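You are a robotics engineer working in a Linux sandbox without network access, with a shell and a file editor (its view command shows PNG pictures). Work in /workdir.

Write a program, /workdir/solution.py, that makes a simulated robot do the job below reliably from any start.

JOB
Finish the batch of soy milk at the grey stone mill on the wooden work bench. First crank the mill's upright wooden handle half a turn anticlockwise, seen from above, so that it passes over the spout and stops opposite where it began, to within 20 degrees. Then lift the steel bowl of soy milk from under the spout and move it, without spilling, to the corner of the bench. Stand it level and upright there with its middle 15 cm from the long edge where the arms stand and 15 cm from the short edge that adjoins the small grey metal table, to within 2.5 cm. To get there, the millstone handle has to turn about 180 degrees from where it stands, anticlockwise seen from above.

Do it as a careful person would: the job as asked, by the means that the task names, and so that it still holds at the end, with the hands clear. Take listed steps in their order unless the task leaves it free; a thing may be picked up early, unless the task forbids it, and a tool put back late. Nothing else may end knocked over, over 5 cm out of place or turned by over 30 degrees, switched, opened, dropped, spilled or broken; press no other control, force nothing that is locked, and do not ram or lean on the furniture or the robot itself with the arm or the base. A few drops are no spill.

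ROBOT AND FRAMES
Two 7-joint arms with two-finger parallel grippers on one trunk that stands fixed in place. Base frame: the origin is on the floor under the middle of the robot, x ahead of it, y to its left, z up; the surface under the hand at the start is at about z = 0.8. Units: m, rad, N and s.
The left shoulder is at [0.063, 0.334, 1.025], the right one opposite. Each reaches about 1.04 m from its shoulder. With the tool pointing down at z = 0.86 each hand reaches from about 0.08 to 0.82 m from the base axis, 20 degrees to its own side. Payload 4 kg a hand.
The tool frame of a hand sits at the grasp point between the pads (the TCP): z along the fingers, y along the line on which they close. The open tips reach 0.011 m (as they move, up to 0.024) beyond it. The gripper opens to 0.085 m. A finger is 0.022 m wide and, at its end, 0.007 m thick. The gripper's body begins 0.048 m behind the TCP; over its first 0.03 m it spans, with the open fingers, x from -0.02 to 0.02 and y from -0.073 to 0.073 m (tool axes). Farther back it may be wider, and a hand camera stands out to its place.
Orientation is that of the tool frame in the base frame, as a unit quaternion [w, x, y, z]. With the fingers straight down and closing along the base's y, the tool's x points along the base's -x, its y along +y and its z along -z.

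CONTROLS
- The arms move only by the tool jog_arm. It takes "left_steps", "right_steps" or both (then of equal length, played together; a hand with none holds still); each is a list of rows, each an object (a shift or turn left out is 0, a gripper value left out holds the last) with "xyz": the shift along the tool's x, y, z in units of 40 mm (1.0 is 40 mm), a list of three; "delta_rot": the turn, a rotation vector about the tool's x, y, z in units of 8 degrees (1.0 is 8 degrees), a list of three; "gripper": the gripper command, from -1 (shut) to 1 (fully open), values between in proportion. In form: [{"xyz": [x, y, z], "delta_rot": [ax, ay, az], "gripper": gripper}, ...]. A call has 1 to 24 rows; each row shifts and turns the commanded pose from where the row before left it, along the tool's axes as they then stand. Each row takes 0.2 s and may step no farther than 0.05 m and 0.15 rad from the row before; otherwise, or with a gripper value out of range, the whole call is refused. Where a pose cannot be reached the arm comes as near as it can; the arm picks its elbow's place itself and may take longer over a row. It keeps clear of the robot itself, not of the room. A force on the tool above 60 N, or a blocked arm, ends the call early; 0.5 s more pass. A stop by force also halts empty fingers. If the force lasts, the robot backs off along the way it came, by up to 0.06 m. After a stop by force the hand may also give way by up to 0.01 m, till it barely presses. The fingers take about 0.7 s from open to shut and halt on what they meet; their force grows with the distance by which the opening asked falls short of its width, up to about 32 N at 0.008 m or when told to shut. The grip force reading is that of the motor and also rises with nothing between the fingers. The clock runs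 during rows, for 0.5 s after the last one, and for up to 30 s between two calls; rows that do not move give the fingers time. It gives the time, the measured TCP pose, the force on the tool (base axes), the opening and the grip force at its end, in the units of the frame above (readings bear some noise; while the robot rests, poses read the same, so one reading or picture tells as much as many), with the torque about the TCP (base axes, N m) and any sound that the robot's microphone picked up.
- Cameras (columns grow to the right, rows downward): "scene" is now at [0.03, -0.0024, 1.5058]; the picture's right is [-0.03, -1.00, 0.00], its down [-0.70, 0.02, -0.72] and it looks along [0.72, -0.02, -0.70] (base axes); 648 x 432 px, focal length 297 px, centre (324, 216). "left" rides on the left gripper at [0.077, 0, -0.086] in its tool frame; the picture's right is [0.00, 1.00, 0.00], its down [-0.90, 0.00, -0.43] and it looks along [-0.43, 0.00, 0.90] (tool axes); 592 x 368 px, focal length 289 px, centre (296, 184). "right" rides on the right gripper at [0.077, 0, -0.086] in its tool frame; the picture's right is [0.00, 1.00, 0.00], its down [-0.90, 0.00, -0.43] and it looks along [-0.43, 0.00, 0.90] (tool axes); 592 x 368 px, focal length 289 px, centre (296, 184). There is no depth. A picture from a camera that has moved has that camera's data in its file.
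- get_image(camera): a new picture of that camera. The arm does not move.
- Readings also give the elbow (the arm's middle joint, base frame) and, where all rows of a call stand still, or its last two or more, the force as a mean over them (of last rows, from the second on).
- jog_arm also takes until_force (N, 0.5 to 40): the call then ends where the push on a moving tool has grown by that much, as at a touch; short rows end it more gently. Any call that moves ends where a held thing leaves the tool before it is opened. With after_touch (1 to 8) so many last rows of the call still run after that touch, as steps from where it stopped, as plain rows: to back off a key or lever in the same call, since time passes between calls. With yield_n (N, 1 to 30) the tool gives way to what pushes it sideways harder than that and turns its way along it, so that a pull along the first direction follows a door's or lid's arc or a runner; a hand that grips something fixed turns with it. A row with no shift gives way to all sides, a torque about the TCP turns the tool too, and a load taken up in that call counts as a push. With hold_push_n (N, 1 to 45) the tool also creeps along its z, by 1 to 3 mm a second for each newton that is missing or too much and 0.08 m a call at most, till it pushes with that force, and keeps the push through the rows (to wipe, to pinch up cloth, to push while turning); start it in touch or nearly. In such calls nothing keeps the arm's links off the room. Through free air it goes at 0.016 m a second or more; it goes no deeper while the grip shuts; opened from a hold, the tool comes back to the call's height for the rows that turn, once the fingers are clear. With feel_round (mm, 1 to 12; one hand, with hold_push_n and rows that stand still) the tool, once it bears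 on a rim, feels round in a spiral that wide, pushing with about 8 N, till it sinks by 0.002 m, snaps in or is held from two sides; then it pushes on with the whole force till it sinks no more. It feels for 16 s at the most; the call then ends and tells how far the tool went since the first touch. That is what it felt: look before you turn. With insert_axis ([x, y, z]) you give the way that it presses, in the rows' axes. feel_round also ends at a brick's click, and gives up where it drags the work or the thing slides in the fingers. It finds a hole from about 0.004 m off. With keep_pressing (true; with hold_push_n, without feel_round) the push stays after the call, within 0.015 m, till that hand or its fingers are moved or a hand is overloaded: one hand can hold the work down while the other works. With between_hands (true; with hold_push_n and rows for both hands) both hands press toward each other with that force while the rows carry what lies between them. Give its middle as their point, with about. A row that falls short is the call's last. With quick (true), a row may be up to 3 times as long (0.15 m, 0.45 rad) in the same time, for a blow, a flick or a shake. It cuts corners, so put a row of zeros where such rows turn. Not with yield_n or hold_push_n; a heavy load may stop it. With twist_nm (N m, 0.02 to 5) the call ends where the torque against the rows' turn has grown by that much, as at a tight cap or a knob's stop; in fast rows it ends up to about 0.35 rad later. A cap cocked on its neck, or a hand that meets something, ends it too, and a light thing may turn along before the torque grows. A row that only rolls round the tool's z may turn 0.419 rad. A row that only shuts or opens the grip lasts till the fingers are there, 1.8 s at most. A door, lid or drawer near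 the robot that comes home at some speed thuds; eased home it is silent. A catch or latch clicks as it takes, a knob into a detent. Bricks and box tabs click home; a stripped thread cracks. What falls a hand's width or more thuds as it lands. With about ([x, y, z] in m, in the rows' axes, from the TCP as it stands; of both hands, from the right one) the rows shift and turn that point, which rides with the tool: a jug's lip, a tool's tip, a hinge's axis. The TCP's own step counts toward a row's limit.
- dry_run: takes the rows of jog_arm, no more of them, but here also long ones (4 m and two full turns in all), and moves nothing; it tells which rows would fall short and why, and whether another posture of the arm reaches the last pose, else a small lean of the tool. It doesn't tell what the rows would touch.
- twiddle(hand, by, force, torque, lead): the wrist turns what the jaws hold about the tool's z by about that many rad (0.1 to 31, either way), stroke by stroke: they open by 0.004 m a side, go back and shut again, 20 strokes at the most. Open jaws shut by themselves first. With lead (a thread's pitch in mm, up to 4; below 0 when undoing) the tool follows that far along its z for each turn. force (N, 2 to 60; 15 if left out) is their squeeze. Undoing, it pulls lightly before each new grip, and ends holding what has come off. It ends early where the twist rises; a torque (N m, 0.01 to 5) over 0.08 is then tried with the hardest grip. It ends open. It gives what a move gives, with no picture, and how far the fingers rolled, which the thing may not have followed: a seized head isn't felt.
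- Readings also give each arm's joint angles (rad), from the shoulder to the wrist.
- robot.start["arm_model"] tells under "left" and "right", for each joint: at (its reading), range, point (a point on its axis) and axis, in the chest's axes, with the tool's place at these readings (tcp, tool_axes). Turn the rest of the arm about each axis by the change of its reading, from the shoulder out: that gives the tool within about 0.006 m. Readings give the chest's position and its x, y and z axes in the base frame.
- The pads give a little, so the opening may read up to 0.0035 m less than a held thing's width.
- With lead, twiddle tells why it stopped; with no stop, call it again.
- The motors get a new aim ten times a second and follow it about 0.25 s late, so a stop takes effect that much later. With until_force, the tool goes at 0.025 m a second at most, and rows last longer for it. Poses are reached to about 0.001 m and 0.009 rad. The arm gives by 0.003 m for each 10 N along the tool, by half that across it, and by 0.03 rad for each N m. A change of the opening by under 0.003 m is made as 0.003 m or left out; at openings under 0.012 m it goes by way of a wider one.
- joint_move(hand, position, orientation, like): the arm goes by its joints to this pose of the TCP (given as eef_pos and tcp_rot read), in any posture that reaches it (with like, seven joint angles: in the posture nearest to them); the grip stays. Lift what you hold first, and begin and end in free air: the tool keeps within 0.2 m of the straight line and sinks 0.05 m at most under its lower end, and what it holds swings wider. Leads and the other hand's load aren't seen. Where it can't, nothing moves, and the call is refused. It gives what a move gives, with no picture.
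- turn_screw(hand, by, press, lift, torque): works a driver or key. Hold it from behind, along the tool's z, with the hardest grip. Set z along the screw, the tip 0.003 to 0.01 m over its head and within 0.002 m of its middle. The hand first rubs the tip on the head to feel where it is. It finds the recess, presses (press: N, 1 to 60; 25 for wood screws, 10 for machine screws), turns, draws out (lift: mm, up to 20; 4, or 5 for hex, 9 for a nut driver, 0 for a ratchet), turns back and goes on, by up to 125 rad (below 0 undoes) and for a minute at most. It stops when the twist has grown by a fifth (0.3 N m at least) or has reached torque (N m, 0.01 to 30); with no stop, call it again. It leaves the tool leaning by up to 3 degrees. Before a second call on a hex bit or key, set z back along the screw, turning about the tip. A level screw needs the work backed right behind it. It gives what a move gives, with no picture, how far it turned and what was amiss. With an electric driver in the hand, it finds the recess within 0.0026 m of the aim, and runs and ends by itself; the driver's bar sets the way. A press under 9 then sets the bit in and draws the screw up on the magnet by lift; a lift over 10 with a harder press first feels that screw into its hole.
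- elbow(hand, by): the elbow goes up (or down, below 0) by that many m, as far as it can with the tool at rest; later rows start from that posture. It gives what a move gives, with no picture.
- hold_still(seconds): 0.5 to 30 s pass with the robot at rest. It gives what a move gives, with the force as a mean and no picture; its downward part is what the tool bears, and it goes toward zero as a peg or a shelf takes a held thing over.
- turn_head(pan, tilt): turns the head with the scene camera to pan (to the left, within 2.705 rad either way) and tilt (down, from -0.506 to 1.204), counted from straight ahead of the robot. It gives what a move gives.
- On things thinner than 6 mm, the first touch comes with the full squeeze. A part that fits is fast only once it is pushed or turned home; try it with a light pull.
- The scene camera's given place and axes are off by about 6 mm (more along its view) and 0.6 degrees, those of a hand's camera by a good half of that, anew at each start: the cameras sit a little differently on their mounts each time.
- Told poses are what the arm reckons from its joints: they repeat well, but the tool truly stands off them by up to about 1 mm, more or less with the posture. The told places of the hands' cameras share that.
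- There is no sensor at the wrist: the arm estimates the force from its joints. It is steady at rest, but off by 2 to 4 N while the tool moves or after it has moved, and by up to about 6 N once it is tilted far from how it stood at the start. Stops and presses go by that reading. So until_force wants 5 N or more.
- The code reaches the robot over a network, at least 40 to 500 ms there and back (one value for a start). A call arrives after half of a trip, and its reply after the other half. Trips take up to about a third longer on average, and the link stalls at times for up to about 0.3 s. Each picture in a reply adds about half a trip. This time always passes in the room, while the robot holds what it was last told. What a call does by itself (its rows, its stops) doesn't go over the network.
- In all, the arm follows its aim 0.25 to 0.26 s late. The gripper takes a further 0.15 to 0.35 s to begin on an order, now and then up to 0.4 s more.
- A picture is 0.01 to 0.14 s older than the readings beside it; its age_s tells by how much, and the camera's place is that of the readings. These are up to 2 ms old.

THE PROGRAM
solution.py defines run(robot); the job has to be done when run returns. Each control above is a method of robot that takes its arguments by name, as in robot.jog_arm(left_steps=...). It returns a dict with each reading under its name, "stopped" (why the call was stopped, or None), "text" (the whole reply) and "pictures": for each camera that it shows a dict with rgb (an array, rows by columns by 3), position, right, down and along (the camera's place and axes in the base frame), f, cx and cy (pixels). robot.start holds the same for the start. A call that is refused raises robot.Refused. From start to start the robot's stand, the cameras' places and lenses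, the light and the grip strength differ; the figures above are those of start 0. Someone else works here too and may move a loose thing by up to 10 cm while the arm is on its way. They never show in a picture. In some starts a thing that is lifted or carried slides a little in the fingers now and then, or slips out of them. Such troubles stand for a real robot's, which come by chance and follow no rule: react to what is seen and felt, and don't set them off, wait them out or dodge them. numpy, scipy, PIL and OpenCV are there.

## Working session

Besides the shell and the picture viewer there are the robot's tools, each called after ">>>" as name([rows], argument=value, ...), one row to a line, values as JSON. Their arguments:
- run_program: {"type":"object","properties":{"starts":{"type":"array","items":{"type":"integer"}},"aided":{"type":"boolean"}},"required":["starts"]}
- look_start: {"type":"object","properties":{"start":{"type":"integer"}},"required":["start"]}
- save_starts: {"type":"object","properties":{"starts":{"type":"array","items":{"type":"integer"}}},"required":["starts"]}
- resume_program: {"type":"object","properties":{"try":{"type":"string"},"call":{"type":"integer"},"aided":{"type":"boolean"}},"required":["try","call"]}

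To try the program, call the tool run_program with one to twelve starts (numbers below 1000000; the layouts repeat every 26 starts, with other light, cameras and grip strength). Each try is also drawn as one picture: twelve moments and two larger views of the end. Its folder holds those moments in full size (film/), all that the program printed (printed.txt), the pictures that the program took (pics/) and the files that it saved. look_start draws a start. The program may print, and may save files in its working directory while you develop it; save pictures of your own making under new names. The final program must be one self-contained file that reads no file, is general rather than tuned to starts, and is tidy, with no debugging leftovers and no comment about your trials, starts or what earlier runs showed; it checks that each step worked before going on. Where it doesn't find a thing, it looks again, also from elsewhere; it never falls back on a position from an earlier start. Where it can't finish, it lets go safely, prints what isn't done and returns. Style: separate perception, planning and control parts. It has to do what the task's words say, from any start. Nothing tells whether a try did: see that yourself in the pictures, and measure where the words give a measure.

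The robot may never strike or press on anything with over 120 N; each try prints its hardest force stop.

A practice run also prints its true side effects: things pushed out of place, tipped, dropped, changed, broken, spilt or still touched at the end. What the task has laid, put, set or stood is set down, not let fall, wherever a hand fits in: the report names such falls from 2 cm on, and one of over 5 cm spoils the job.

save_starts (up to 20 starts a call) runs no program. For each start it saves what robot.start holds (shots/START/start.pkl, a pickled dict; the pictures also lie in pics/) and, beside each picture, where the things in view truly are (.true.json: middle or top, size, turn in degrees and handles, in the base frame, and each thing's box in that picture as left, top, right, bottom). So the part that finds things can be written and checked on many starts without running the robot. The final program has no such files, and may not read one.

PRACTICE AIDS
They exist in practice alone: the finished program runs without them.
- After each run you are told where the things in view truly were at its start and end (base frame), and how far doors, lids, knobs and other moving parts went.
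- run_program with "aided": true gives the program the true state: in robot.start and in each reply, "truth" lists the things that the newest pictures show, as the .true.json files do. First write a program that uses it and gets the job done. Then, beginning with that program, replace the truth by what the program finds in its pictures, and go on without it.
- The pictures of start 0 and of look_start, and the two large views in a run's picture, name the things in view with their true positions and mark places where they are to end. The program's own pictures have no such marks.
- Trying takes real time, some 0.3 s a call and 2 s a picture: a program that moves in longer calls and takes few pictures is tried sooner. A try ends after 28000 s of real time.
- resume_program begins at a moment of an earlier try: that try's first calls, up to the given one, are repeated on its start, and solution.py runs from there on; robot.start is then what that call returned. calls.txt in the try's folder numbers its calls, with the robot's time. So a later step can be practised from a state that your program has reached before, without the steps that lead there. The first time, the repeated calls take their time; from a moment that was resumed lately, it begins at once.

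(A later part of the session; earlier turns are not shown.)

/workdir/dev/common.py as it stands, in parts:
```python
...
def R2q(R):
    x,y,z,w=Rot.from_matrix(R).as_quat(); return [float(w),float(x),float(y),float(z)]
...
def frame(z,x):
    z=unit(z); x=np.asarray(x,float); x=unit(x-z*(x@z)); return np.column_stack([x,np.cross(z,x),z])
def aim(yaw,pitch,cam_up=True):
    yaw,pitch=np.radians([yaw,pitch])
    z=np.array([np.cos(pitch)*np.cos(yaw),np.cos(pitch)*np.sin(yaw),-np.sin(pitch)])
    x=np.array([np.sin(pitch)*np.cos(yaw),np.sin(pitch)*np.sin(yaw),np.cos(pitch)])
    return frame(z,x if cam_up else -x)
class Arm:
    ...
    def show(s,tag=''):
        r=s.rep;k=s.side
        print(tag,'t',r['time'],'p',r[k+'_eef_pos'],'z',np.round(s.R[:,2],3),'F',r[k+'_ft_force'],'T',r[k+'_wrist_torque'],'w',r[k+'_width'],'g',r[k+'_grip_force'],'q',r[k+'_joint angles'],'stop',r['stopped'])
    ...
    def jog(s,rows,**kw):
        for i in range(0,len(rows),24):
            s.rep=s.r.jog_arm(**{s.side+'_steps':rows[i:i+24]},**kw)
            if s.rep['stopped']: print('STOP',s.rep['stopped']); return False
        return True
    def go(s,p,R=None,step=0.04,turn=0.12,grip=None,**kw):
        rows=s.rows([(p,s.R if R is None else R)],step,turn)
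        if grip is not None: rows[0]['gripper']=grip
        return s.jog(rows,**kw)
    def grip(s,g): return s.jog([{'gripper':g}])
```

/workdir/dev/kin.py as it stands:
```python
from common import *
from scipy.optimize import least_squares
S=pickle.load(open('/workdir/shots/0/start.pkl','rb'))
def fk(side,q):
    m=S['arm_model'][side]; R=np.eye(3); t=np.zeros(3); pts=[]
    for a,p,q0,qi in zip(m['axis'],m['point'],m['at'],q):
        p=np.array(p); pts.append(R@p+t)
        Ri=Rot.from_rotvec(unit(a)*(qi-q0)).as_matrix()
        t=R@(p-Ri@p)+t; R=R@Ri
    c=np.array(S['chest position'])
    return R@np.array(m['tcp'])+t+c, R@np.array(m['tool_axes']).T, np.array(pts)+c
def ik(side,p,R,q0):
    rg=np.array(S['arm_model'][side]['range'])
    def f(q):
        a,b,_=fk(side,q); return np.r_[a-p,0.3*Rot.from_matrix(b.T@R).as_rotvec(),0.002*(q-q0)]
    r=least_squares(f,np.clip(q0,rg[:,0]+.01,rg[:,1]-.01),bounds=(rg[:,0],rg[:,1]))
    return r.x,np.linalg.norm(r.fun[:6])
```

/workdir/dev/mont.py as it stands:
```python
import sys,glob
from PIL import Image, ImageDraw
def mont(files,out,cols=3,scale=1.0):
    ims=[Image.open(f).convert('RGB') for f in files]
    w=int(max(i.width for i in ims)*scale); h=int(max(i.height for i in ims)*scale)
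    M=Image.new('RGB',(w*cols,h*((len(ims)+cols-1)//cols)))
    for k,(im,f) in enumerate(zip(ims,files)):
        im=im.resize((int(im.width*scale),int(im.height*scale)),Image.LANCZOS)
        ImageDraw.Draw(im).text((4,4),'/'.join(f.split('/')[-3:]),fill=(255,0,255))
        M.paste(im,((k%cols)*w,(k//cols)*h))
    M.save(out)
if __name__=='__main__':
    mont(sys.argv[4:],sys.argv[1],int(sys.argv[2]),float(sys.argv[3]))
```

View /tmp/o.png

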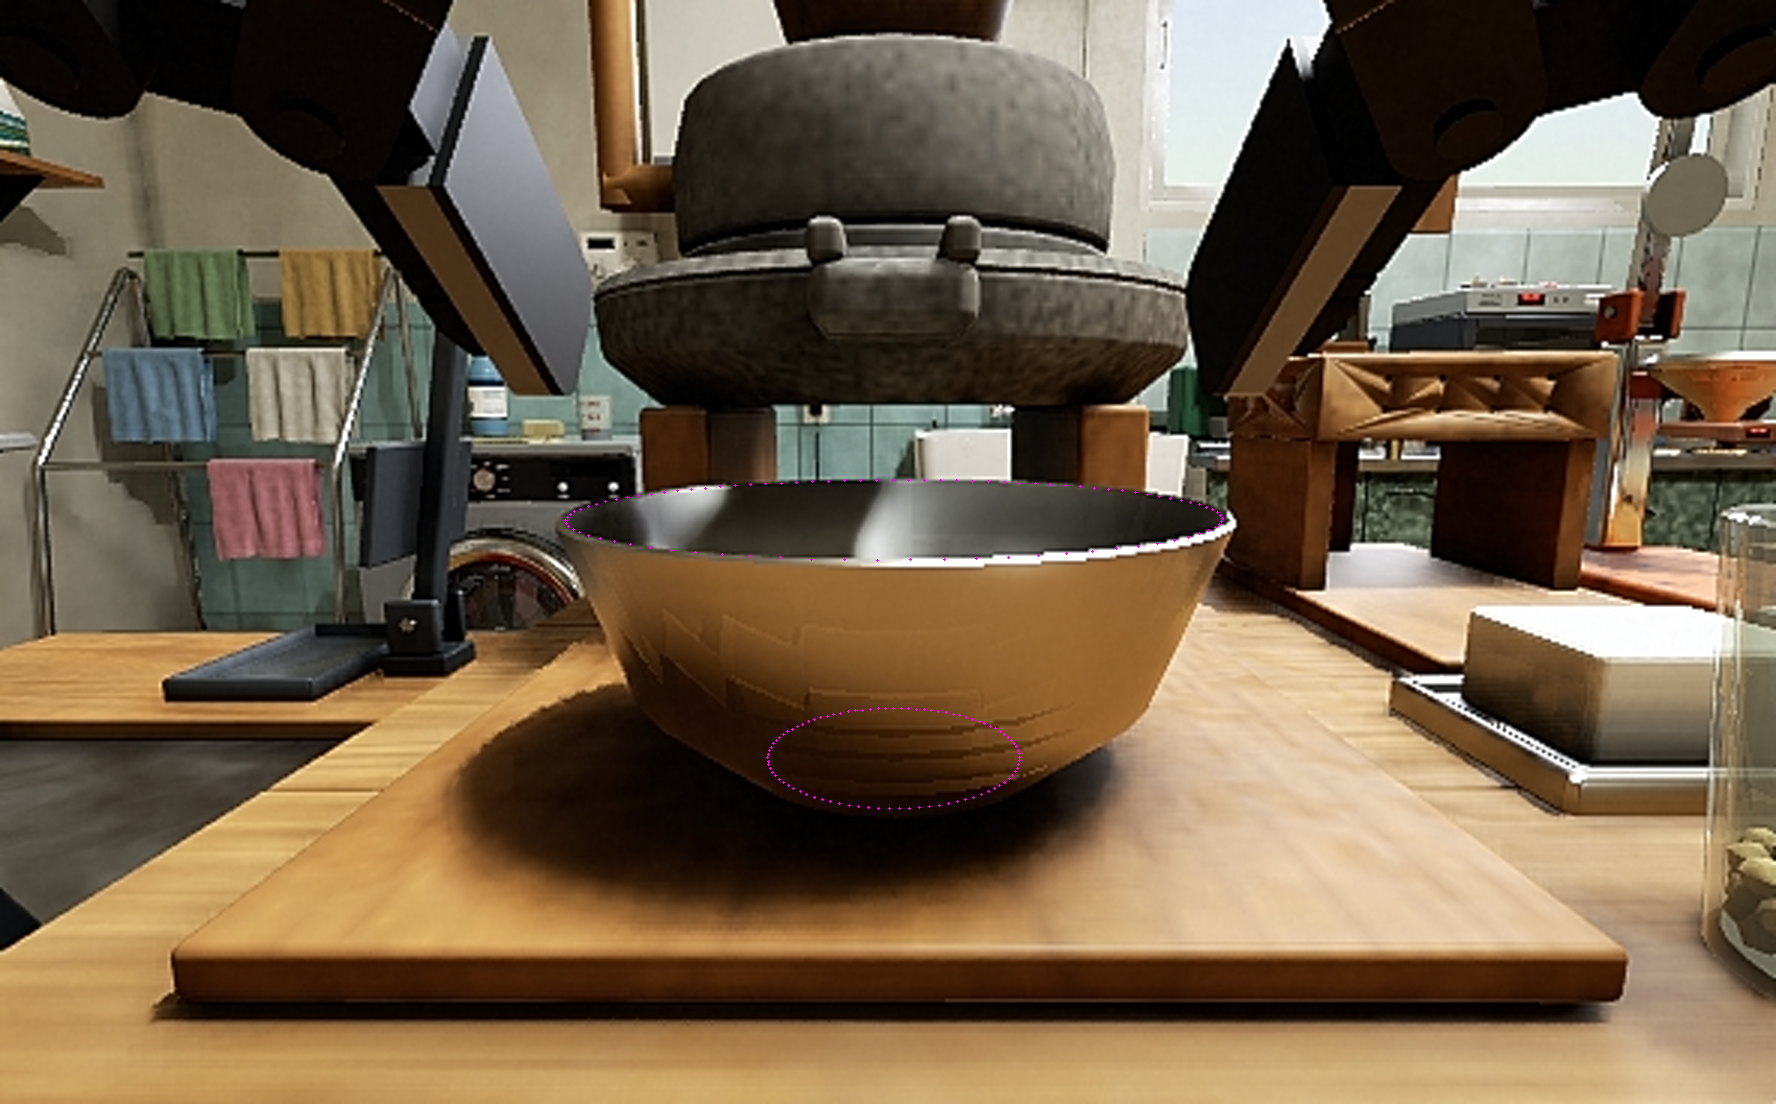

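```bash
cd /workdir/dev && cat > ex4.py <<'EOF'
def truth(rep,name):
    for t in rep.get('truth',[]):
        if t['name']==name: return t
def rimpose(c,az,lean=24,depth=0.018,rim=0.0945):
    a=np.radians(az); l=np.radians(lean)
    out=np.array([np.cos(a),np.sin(a),0]); tan=np.array([-np.sin(a),np.cos(a),0])
    z=-np.sin(l)*out-np.cos(l)*np.array([0,0,1.])
    x=tan if tan[0]<0 else -tan
    return np.array(c)+rim*out+depth*z, frame(z,x)
def run(robot):
    R=Arm(robot,'right'); L=Arm(robot,'left')
    def bowl(tag,cam='right'):
        r=robot.get_image(camera=cam); b=truth(r,'steel noodle bowl'); print('   ',tag,b and (b['centre'],b['tilt'],b['yaw'],b['foot_top_z'])); return b
    piv=truth(robot.start,'millstone handle')['pivot']
    goal=np.array([0.405,piv[1]+0.06])
    L.go([0.36,0.30,1.25])
    b=bowl('first')
    c=np.array([*b['centre'][:2],b['foot_top_z'][1]])
    p,Rg=rimpose(c,252)
    R.go(p-0.10*Rg[:,2],Rg,grip=0.0); R.show('pre')
    b=bowl('pre')
    c=np.array([*b['centre'][:2],b['foot_top_z'][1]])
    p,Rg=rimpose(c,252)
    R.go(p-0.10*Rg[:,2],Rg)
    R.go(p,Rg,step=0.015); R.show('at'); bowl('at')
    R.grip(-1); R.show('grip'); bowl('grip')
    R.go(p+[0,0,0.022],Rg,step=0.006); R.show('lift'); bowl('lift')
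    R.rep=robot.hold_still(seconds=1.0); R.show('hold')
    d=np.r_[goal-c[:2],0]
    for k in (1,2,3,4):
        ok=R.go(p+[0,0,0.022]+d*k/4,Rg,step=0.012); R.show('carry'); bowl('carry')
        if not ok: print(R.rep['text']); bowl('after','scene'); return
    R.go(p+d+[0,0,-0.025],Rg,step=0.004,until_force=6); R.show('down'); print(R.rep['text']); bowl('down')
    R.grip(-0.2); R.show('open'); bowl('open')
    R.go(R.p-0.12*Rg[:,2],step=0.02); bowl('end')
EOF
cat common.py ex4.py > ../solution.py
```

```text
(no output)
```

>>> run_program(starts=[0], aided=true)

```text
start 0: the program ran to its end; ended at 28 s after 26 calls; force stops 0; side effects: none; picture: runs/006_start0/film.png
truly, at the start (base frame, m): millstone handle middle [0.925, -0.205, 1.044], turned to 180.0 degrees (shut 0.0, open 360.0); steel noodle bowl middle [0.68, -0.21, 0.856], turned 90.0 degrees; hand vacuum power button middle [0.406, 0.1, 0.897], slid to -0.0 (shut 0.0, open 0.002); hand vacuum middle [0.486, 0.1, 0.821], turned -180.0 degrees
truly, at the end (base frame, m): millstone handle middle [0.925, -0.205, 1.044], turned to 180.0 degrees (shut 0.0, open 360.0); steel noodle bowl middle [0.407, -0.147, 0.84], turned 90.0 degrees; soybean measuring cup middle [0.585, -0.43, 0.85], turned -90.0 degrees; rice wine bowl middle [0.58, -0.558, 0.823], turned 90.0 degrees; hand vacuum power button middle [0.406, 0.1, 0.897], slid to -0.0 (shut 0.0, open 0.002); hand vacuum middle [0.486, 0.1, 0.821], turned -180.0 degrees; fresh tofu block middle [0.713, -0.475, 0.828]
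truly, parts that move: millstone handle turns from 0 (shut) to 360 (open) degrees: 180 at the start, 180 to 180 on the way, 180 at the end; hand vacuum power button slides from 0 (shut) to 2 (open) mm: -0 at the start, -0 to -0 on the way, -0 at the end
.22, -0.16, -0.17] w 0.0027 g 27.5 q [-0.681, 0.628, -0.824, 1.838, 0.07, 0.703, 2.77] stop None
    carry ([0.544, -0.18, 0.883], 4, 90.0, [0.835, 0.931])
carry t 19.0 p [0.4466, -0.248, 0.9003] z [ 0.124  0.385 -0.915] F [0.7, -0.7, -2.9] T [-0.3, -0.02, 0.1] w 0.0027 g 27.9 q [-0.78, 0.527, -0.927, 2.054, 0.044, 0.597, 2.751] stop None
    carry ([0.474, -0.165, 0.882], 4, 90.0, [0.835, 0.929])
carry t 20.9 p [0.3778, -0.2327, 0.9012] z [ 0.125  0.386 -0.914] F [0.5, -1.0, -2.7] T [-0.17, 0.09, -0.25] w 0.0027 g 27.1 q [-0.939, 0.443, -1.11, 2.255, 0.026, 0.506, 2.71] stop None
    carry ([0.405, -0.15, 0.883], 4, 90.0, [0.836, 0.93])
STOP stopped in row 12 (right hand): the force on the tool changed by as much as was asked; the commanded pose now lies on the row's line, as far along as the tool got
down t 24.0 p [0.3786, -0.2327, 0.8604] z [ 0.125  0.386 -0.914] F [-0.4, -1.1, -3.0] T [-0.18, -0.28, -0.16] w 0.0027 g 27.5 q [-0.801, 0.529, -0.962, 2.311, 0.113, 0.351, 2.669] stop stopped in row 12 (right hand): the force on the tool changed by as much as was asked; the commanded pose now lies on the row's line, as far along as the tool got
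time: 24.0
left_eef_pos: [0.3604, 0.2994, 1.2495]
left_tcp_rot: [0.001, -0.001, 1.0, 0.0]
left_ft_force: [-1.1, -1.7, 0.5]
left_wrist_torque: [0.46, -0.36, -0.22]
left_width: 0.0853
left_grip_force: 0.1
left_joint angles: [0.183, 0.017, 0.089, 1.183, -0.002, 1.939, 3.044]
left_elbow: [0.0689, 0.3339, 1.445]
right_eef_pos: [0.3786, -0.2327, 0.8604]
right_tcp_rot: [0.032, 0.153, 0.966, 0.205]
right_ft_force: [-0.4, -1.1, -3.0]
right_wrist_torque: [-0.18, -0.28, -0.16]
right_width: 0.0027
right_grip_force: 27.5
right_joint angles: [-0.801, 0.529, -0.962, 2.311, 0.113, 0.351, 2.669]
right_elbow: [0.1992, -0.485, 1.391]
right joints allow a turn about the tool's z of: [6.283, -1.571]
chest position: [0.0, -0.0, 1.0247]
chest axes: [[1.0, 0.0, 0.0], [0.0, 1.0, 0.0], [0.0, 0.0, 1.0]]
head pan, tilt: [-0.028, 0.773]
stopped in row 12 (right hand): the force on the tool changed by as much as was asked; the commanded pose now lies on the row's line, as far along as the tool got
    down ([0.406, -0.15, 0.842], 4, 90.0, [0.795, 0.89])
open t 25.9 p [0.3787, -0.2327, 0.8604] z [ 0.125  0.386 -0.914] F [-0.3, -1.0, -0.4] T [0.02, -0.17, -0.15] w 0.034 g 0.0 q [-0.803, 0.529, -0.962, 2.311, 0.113, 0.351, 2.669] stop None
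    open ([0.407, -0.147, 0.84], 0, 90.0, [0.8, 0.879])
    end ([0.407, -0.147, 0.84], 0, 90.0, [0.8, 0.879])
```

```bash
cd /workdir; head -18 runs/006_start0/printed.txt; python3 dev/mont.py /tmp/m.png 4 0.8 $(ls runs/006_start0/pics/*.png | grep -v /000_) runs/006_start0/film/06* runs/006_start0/film/08* runs/006_start0/film/11*
```

```text
    first ([0.68, -0.21, 0.856], 0, 90.0, [0.816, 0.895])
pre t 5.5 p [0.6411, -0.3315, 0.9699] z [ 0.124  0.387 -0.914] F [0.1, -1.0, -0.1] T [-0.11, -0.2, -0.09] w 0.0428 g 0.0 q [-0.384, 0.689, -0.309, 1.234, -0.236, 1.183, 3.061] stop None
    pre ([0.68, -0.21, 0.856], 0, 90.0, [0.816, 0.895])
at t 8.3 p [0.6525, -0.2929, 0.8783] z [ 0.126  0.39  -0.912] F [0.6, -0.9, -0.2] T [-0.08, -0.23, 0.04] w 0.0428 g 0.1 q [-0.483, 0.873, -0.646, 1.34, 0.087, 0.93, 2.833] stop None
    at ([0.68, -0.21, 0.856], 0, 90.0, [0.816, 0.895])
grip t 10.3 p [0.6525, -0.2929, 0.8774] z [ 0.124  0.384 -0.915] F [0.3, -0.5, -0.6] T [-0.22, -0.04, 0.01] w 0.0027 g 27.2 q [-0.476, 0.871, -0.641, 1.339, 0.091, 0.932, 2.827] stop None
    grip ([0.681, -0.21, 0.86], 3, 90.0, [0.813, 0.906])
lift t 11.8 p [0.6523, -0.2932, 0.9018] z [ 0.124  0.387 -0.914] F [-0.9, -0.6, -3.2] T [-0.32, -0.02, -0.06] w 0.0027 g 27.7 q [-0.483, 0.843, -0.656, 1.312, 0.084, 0.983, 2.827] stop None
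    lift ([0.68, -0.21, 0.884], 4, 90.0, [0.837, 0.932])
hold t 13.5 p [0.6525, -0.2932, 0.9014] z [ 0.124  0.387 -0.914] F [-0.9, -0.6, -3.2] T [-0.32, -0.04, -0.06] w 0.0027 g 27.1 q [-0.483, 0.843, -0.656, 1.312, 0.084, 0.983, 2.827] stop None
carry t 15.2 p [0.5849, -0.2773, 0.9007] z [ 0.128  0.392 -0.911] F [0.4, -1.5, -2.7] T [-0.3, 0.05, -0.02] w 0.0027 g 27.6 q [-0.565, 0.723, -0.709, 1.593, 0.054, 0.829, 2.817] stop None
    carry ([0.613, -0.194, 0.883], 4, 90.0, [0.835, 0.931])
carry t 17.1 p [0.5156, -0.2634, 0.9001] z [ 0.128  0.392 -0.911] F [-0.1, -1.1, -2.5] T [-0.22, -0.16, -0.17] w 0.0027 g 27.5 q [-0.681, 0.628, -0.824, 1.838, 0.07, 0.703, 2.77] stop None
    carry ([0.544, -0.18, 0.883], 4, 90.0, [0.835, 0.931])
carry t 19.0 p [0.4466, -0.248, 0.9003] z [ 0.124  0.385 -0.915] F [0.7, -0.7, -2.9] T [-0.3, -0.02, 0.1] w 0.0027 g 27.9 q [-0.78, 0.527, -0.927, 2.054, 0.044, 0.597, 2.751] stop None
    carry ([0.474, -0.165, 0.882], 4, 90.0, [0.835, 0.929])
carry t 20.9 p [0.3778, -0.2327, 0.9012] z [ 0.125  0.386 -0.914] F [0.5, -1.0, -2.7] T [-0.17, 0.09, -0.25] w 0.0027 g 27.1 q [-0.939, 0.443, -1.11, 2.255, 0.026, 0.506, 2.71] stop None
    carry ([0.405, -0.15, 0.883], 4, 90.0, [0.836, 0.93])
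```

View /tmp/m.png

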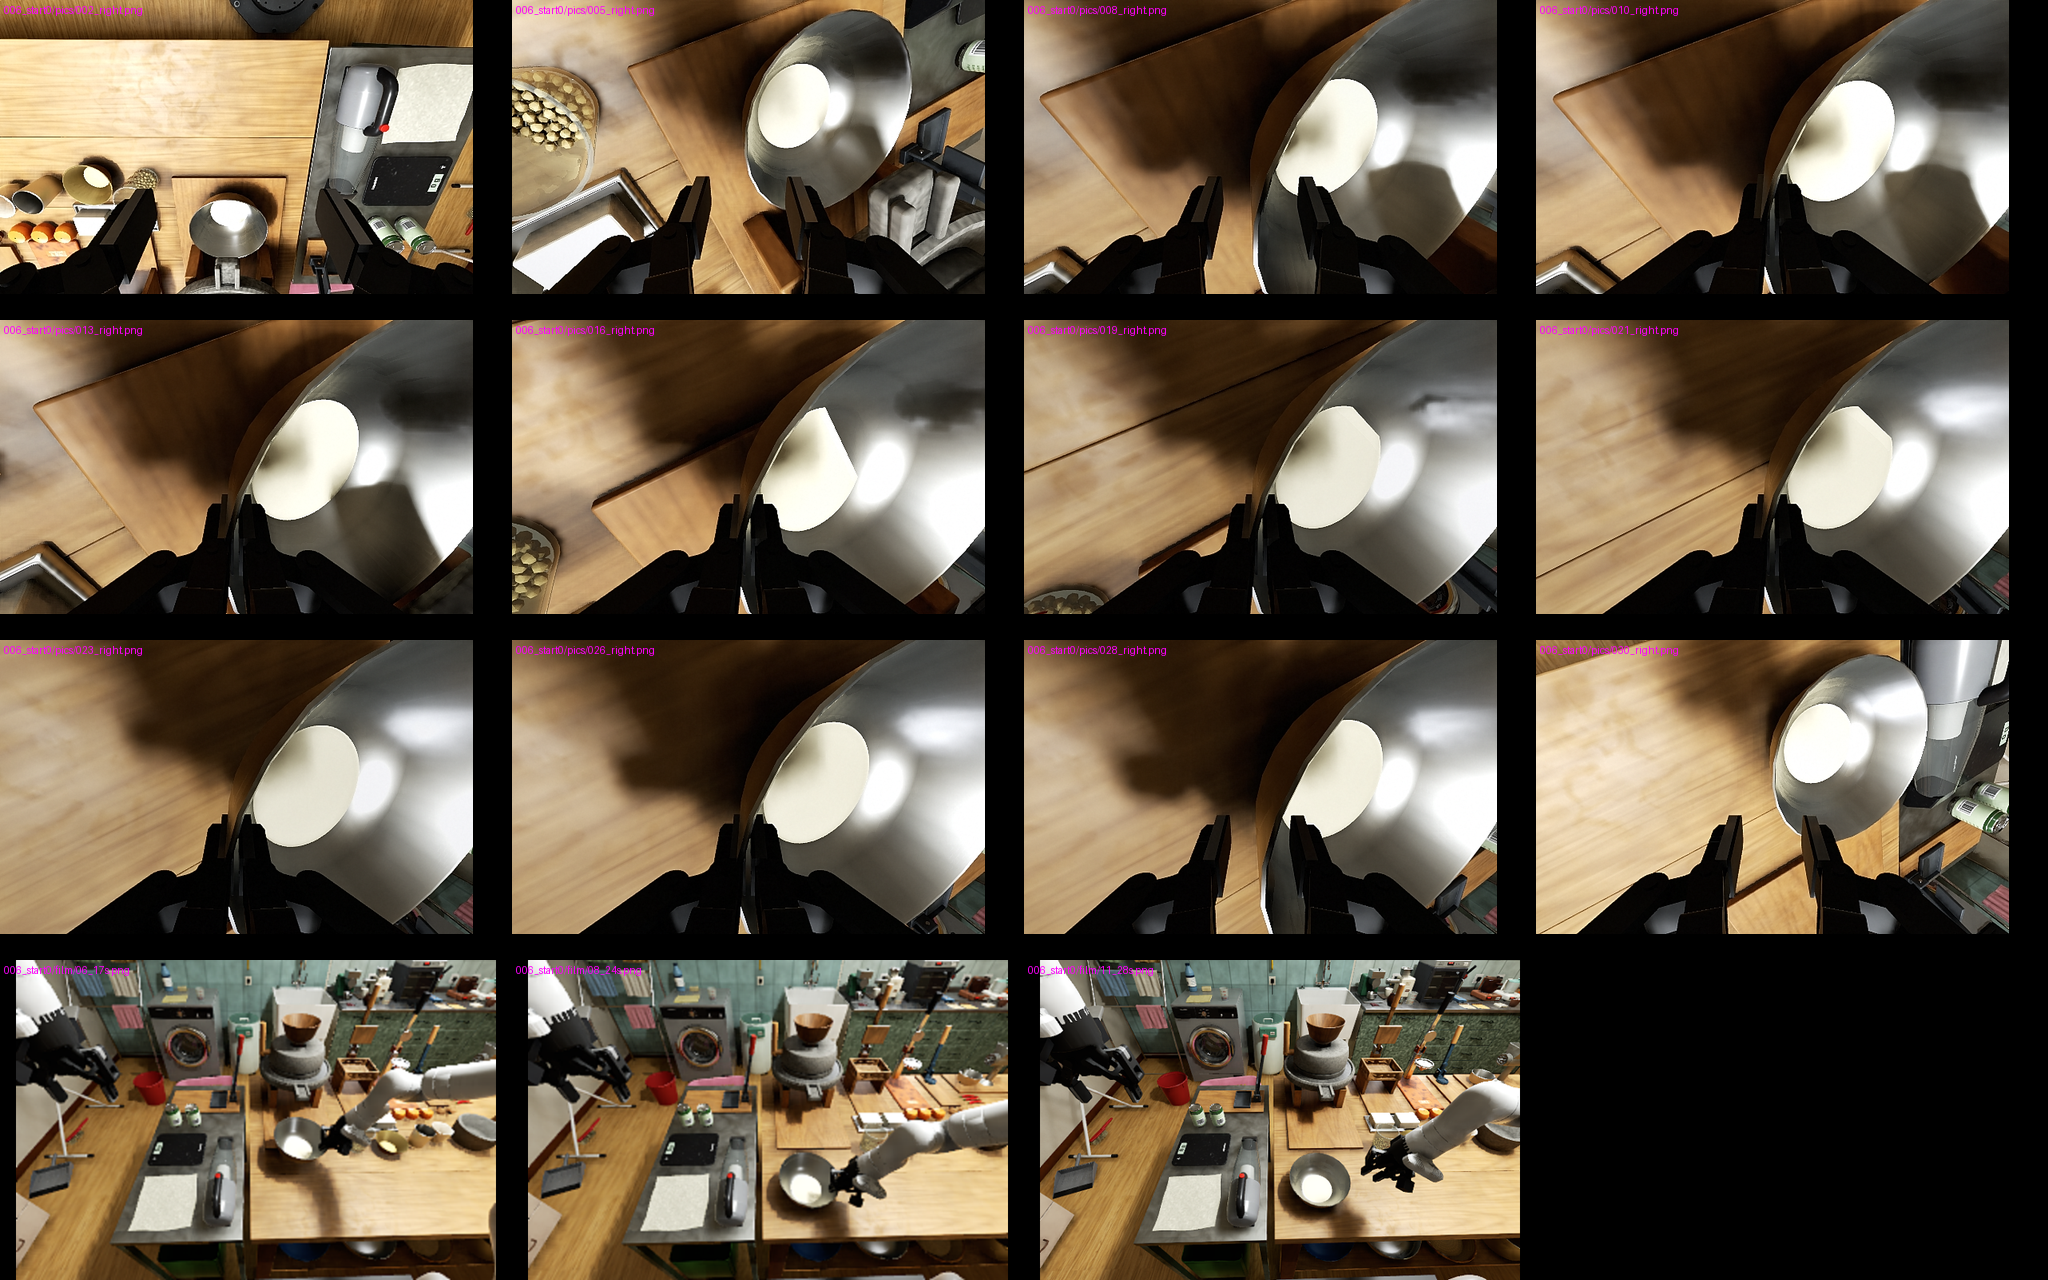

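```bash
cd /workdir; python3 dev/mont.py /tmp/m.png 5 0.66 $(for s in $(seq 1 25); do echo shots/$s/pics/000_right.png; done)
```

```text
(no output)
```

View /tmp/m.png

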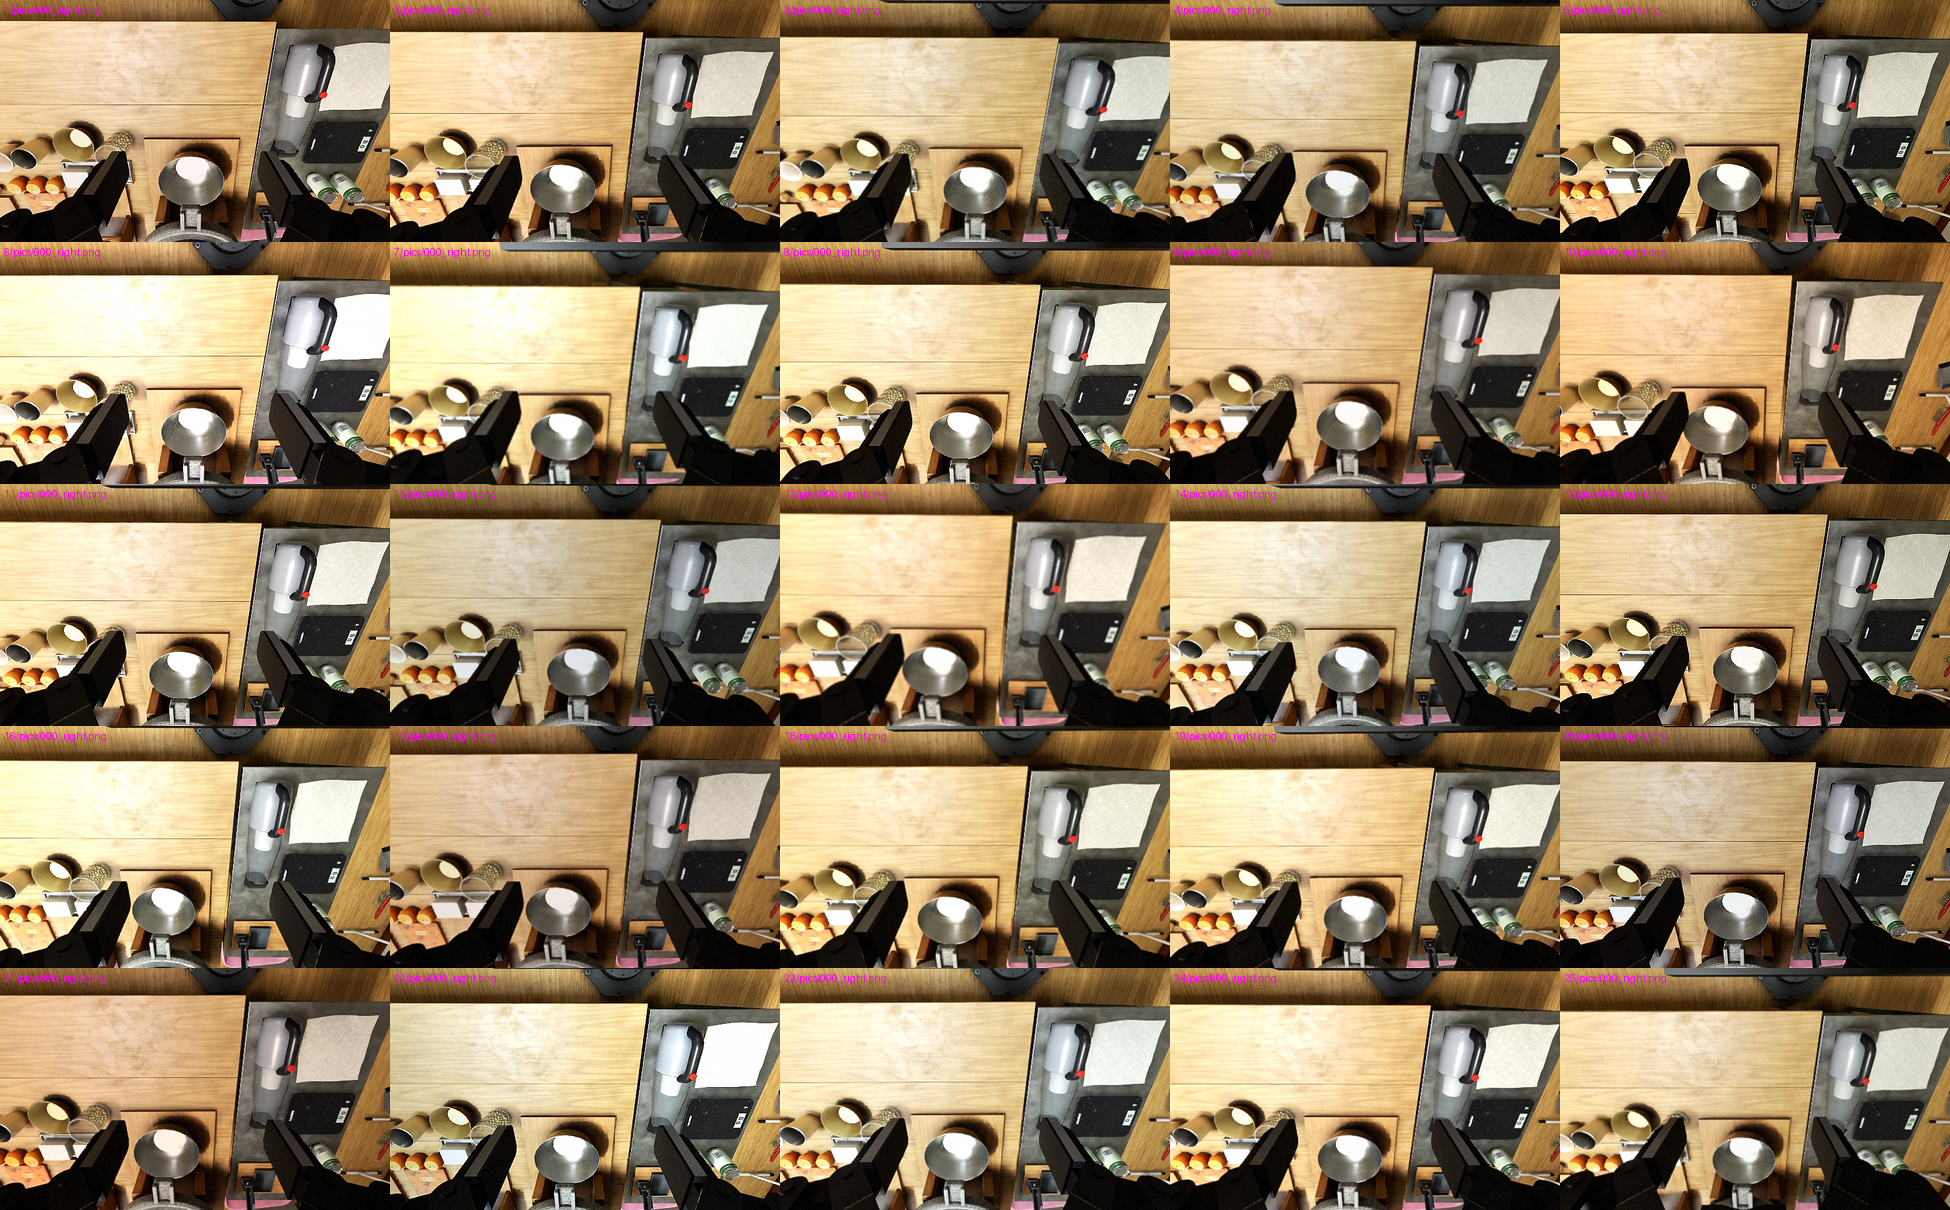

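```bash
cd /workdir/dev && cat > ex5.py <<'EOF'
LOG=[]
def truth(rep,name):
    for t in rep.get('truth',[]):
        if t['name']==name: return t
def rimpose(c,az,lean=20.5,depth=0.018,rim=0.0935):
    a=np.radians(az); l=np.radians(lean)
    out=np.array([np.cos(a),np.sin(a),0]); tan=np.array([-np.sin(a),np.cos(a),0])
    z=-np.sin(l)*out-np.cos(l)*np.array([0,0,1.])
    x=tan if tan[0]<0 else -tan
    return np.array(c)+rim*out+depth*z, frame(z,x)
def run(robot):
    try: job(robot)
    finally: pickle.dump(LOG,open('log.pkl','wb'))
def job(robot):
    R=Arm(robot,'right'); L=Arm(robot,'left')
    def pic(tag,cam='right'):
        r=robot.get_image(camera=cam); b=truth(r,'steel noodle bowl'); m=truth(r,'millstone handle')
        LOG.append(dict(tag=tag,cam=cam,pic=r['pictures'][cam],truth=r['truth'],p=R.p,R=R.R))
        print('   ',tag,b and (b['centre'],b['tilt'],b['yaw']),m and (m['pivot'],m['now'])); return b
    c=np.array(truth(robot.start,'millstone handle')['pivot']); goal=np.array([0.405,c[1]+0.06])
    pic('start')
    L.go([0.36,0.36,1.25])
    R.rep=robot.joint_move(hand='right',position=[0.5,-0.25,1.30],orientation=R2q(aim(0,20)),like=[0.4,-0.3,0,1.8,0.6,0.6,-0.7]); R.show('survey')
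    pic('survey'); pic('head','scene')
    R.go([0.63,c[1]-0.08,1.27],aim(10,20)); pic('millA')
    R.go([0.66,c[1]+0.13,1.22],aim(-10,10)); pic('millB')
    rad=0.152; z=1.135; pit=4
    def at(a): return np.array([c[0]+rad*np.cos(np.radians(a)),c[1]+rad*np.sin(np.radians(a)),z])
    def yaw(a): return -5+ (a-90)/180*35
    R0=aim(yaw(90),pit)
    R.go(at(90)-0.10*R0[:,2],R0,grip=0.5); R.show('pre'); pic('prehandle')
    R.go(at(90),R0,step=0.015); R.show('at')
    R.grip(-1); R.show('grip')
    for a in range(90,270,30):
        rows=R.rows([(at(b),aim(yaw(b),pit)) for b in np.linspace(a,a+30,7)[1:]],start=(at(a),aim(yaw(a),pit)))
        ok=R.jog(rows); R.show('a%d'%(a+30)); print('   err',np.round(R.p-at(a+30),4))
        if not ok: break
    R.grip(0.5); R.show('open')
    R.go(R.p-0.12*R.R[:,2],step=0.02); pic('posthandle')
    R.go([0.63,c[1]-0.08,1.27],aim(10,20)); pic('millC')
    R.rep=robot.joint_move(hand='right',position=[0.45,c[1]-0.03,1.15],orientation=R2q(aim(0,90,False)),like=[-0.4,0.3,-0.4,1.4,0,1.5,2.6]); R.show('down')
    b=pic('bowlA')
    for attempt in range(3):
        cb=np.array([*b['centre'][:2],b['centre'][2]+0.039])
        p,Rg=rimpose(cb,252)
        R.go(p-0.12*Rg[:,2],Rg,grip=0.1); R.show('pre')
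        b=pic('bowlB')
        cb=np.array([*b['centre'][:2],b['centre'][2]+0.039])
        p,Rg=rimpose(cb,252)
        R.go(p-0.05*Rg[:,2],Rg,step=0.02); b=pic('bowlC')
        if np.linalg.norm(np.array(b['centre'][:2])-cb[:2])>0.01: print('moved'); continue
        R.go(p,Rg,step=0.012); R.show('at'); pic('at')
        R.grip(-1); R.show('grip'); pic('grip')
        ok=R.go(p+[0,0,0.022],Rg,step=0.006); R.show('lift'); pic('lift')
        d=np.r_[goal-cb[:2],0]
        for k in (1,2,3):
            if not ok: break
            ok=R.go(p+[0,0,0.022]+d*k/3,Rg,step=0.012); R.show('carry'); pic('carry')
        if ok:
            pic('carryhead','scene')
            R.go(p+d+[0,0,0.879-cb[2]-0.008],Rg,step=0.004,until_force=6); R.show('down'); pic('down')
        else: print(R.rep['text'])
        R.grip(-0.1); R.show('open')
        R.go(R.p-0.12*Rg[:,2],step=0.02); b=pic('released')
        R.go([b['centre'][0]-0.03,b['centre'][1]-0.03,1.15],aim(0,90,False),grip=1); b=pic('end'); pic('endhead','scene')
        if ok: break
EOF
cat common.py ex5.py > ../solution.py; python3 - <<'EOF'
from kin import *
for p,R,q in [([0.5,-0.25,1.30],aim(0,20),[0.4,-0.3,0,1.8,0.6,0.6,-0.7]),([0.45,-0.25,1.15],aim(0,90,False),[-0.4,0.3,-0.4,1.4,0,1.5,2.6])]:
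    q,e=ik('right',np.array(p),R,np.array(q)); print(np.round(q,2),round(e,4), np.round(fk('right',q)[2][3],2))
EOF
```

```text
[ 0.23 -0.35 -0.15  1.96  0.78  0.47 -0.9 ] 0.0 [-0.08 -0.37  1.42]
[-0.21  0.24 -0.55  1.28  0.13  1.65  2.82] 0.0 [ 0.16 -0.36  1.43]
```

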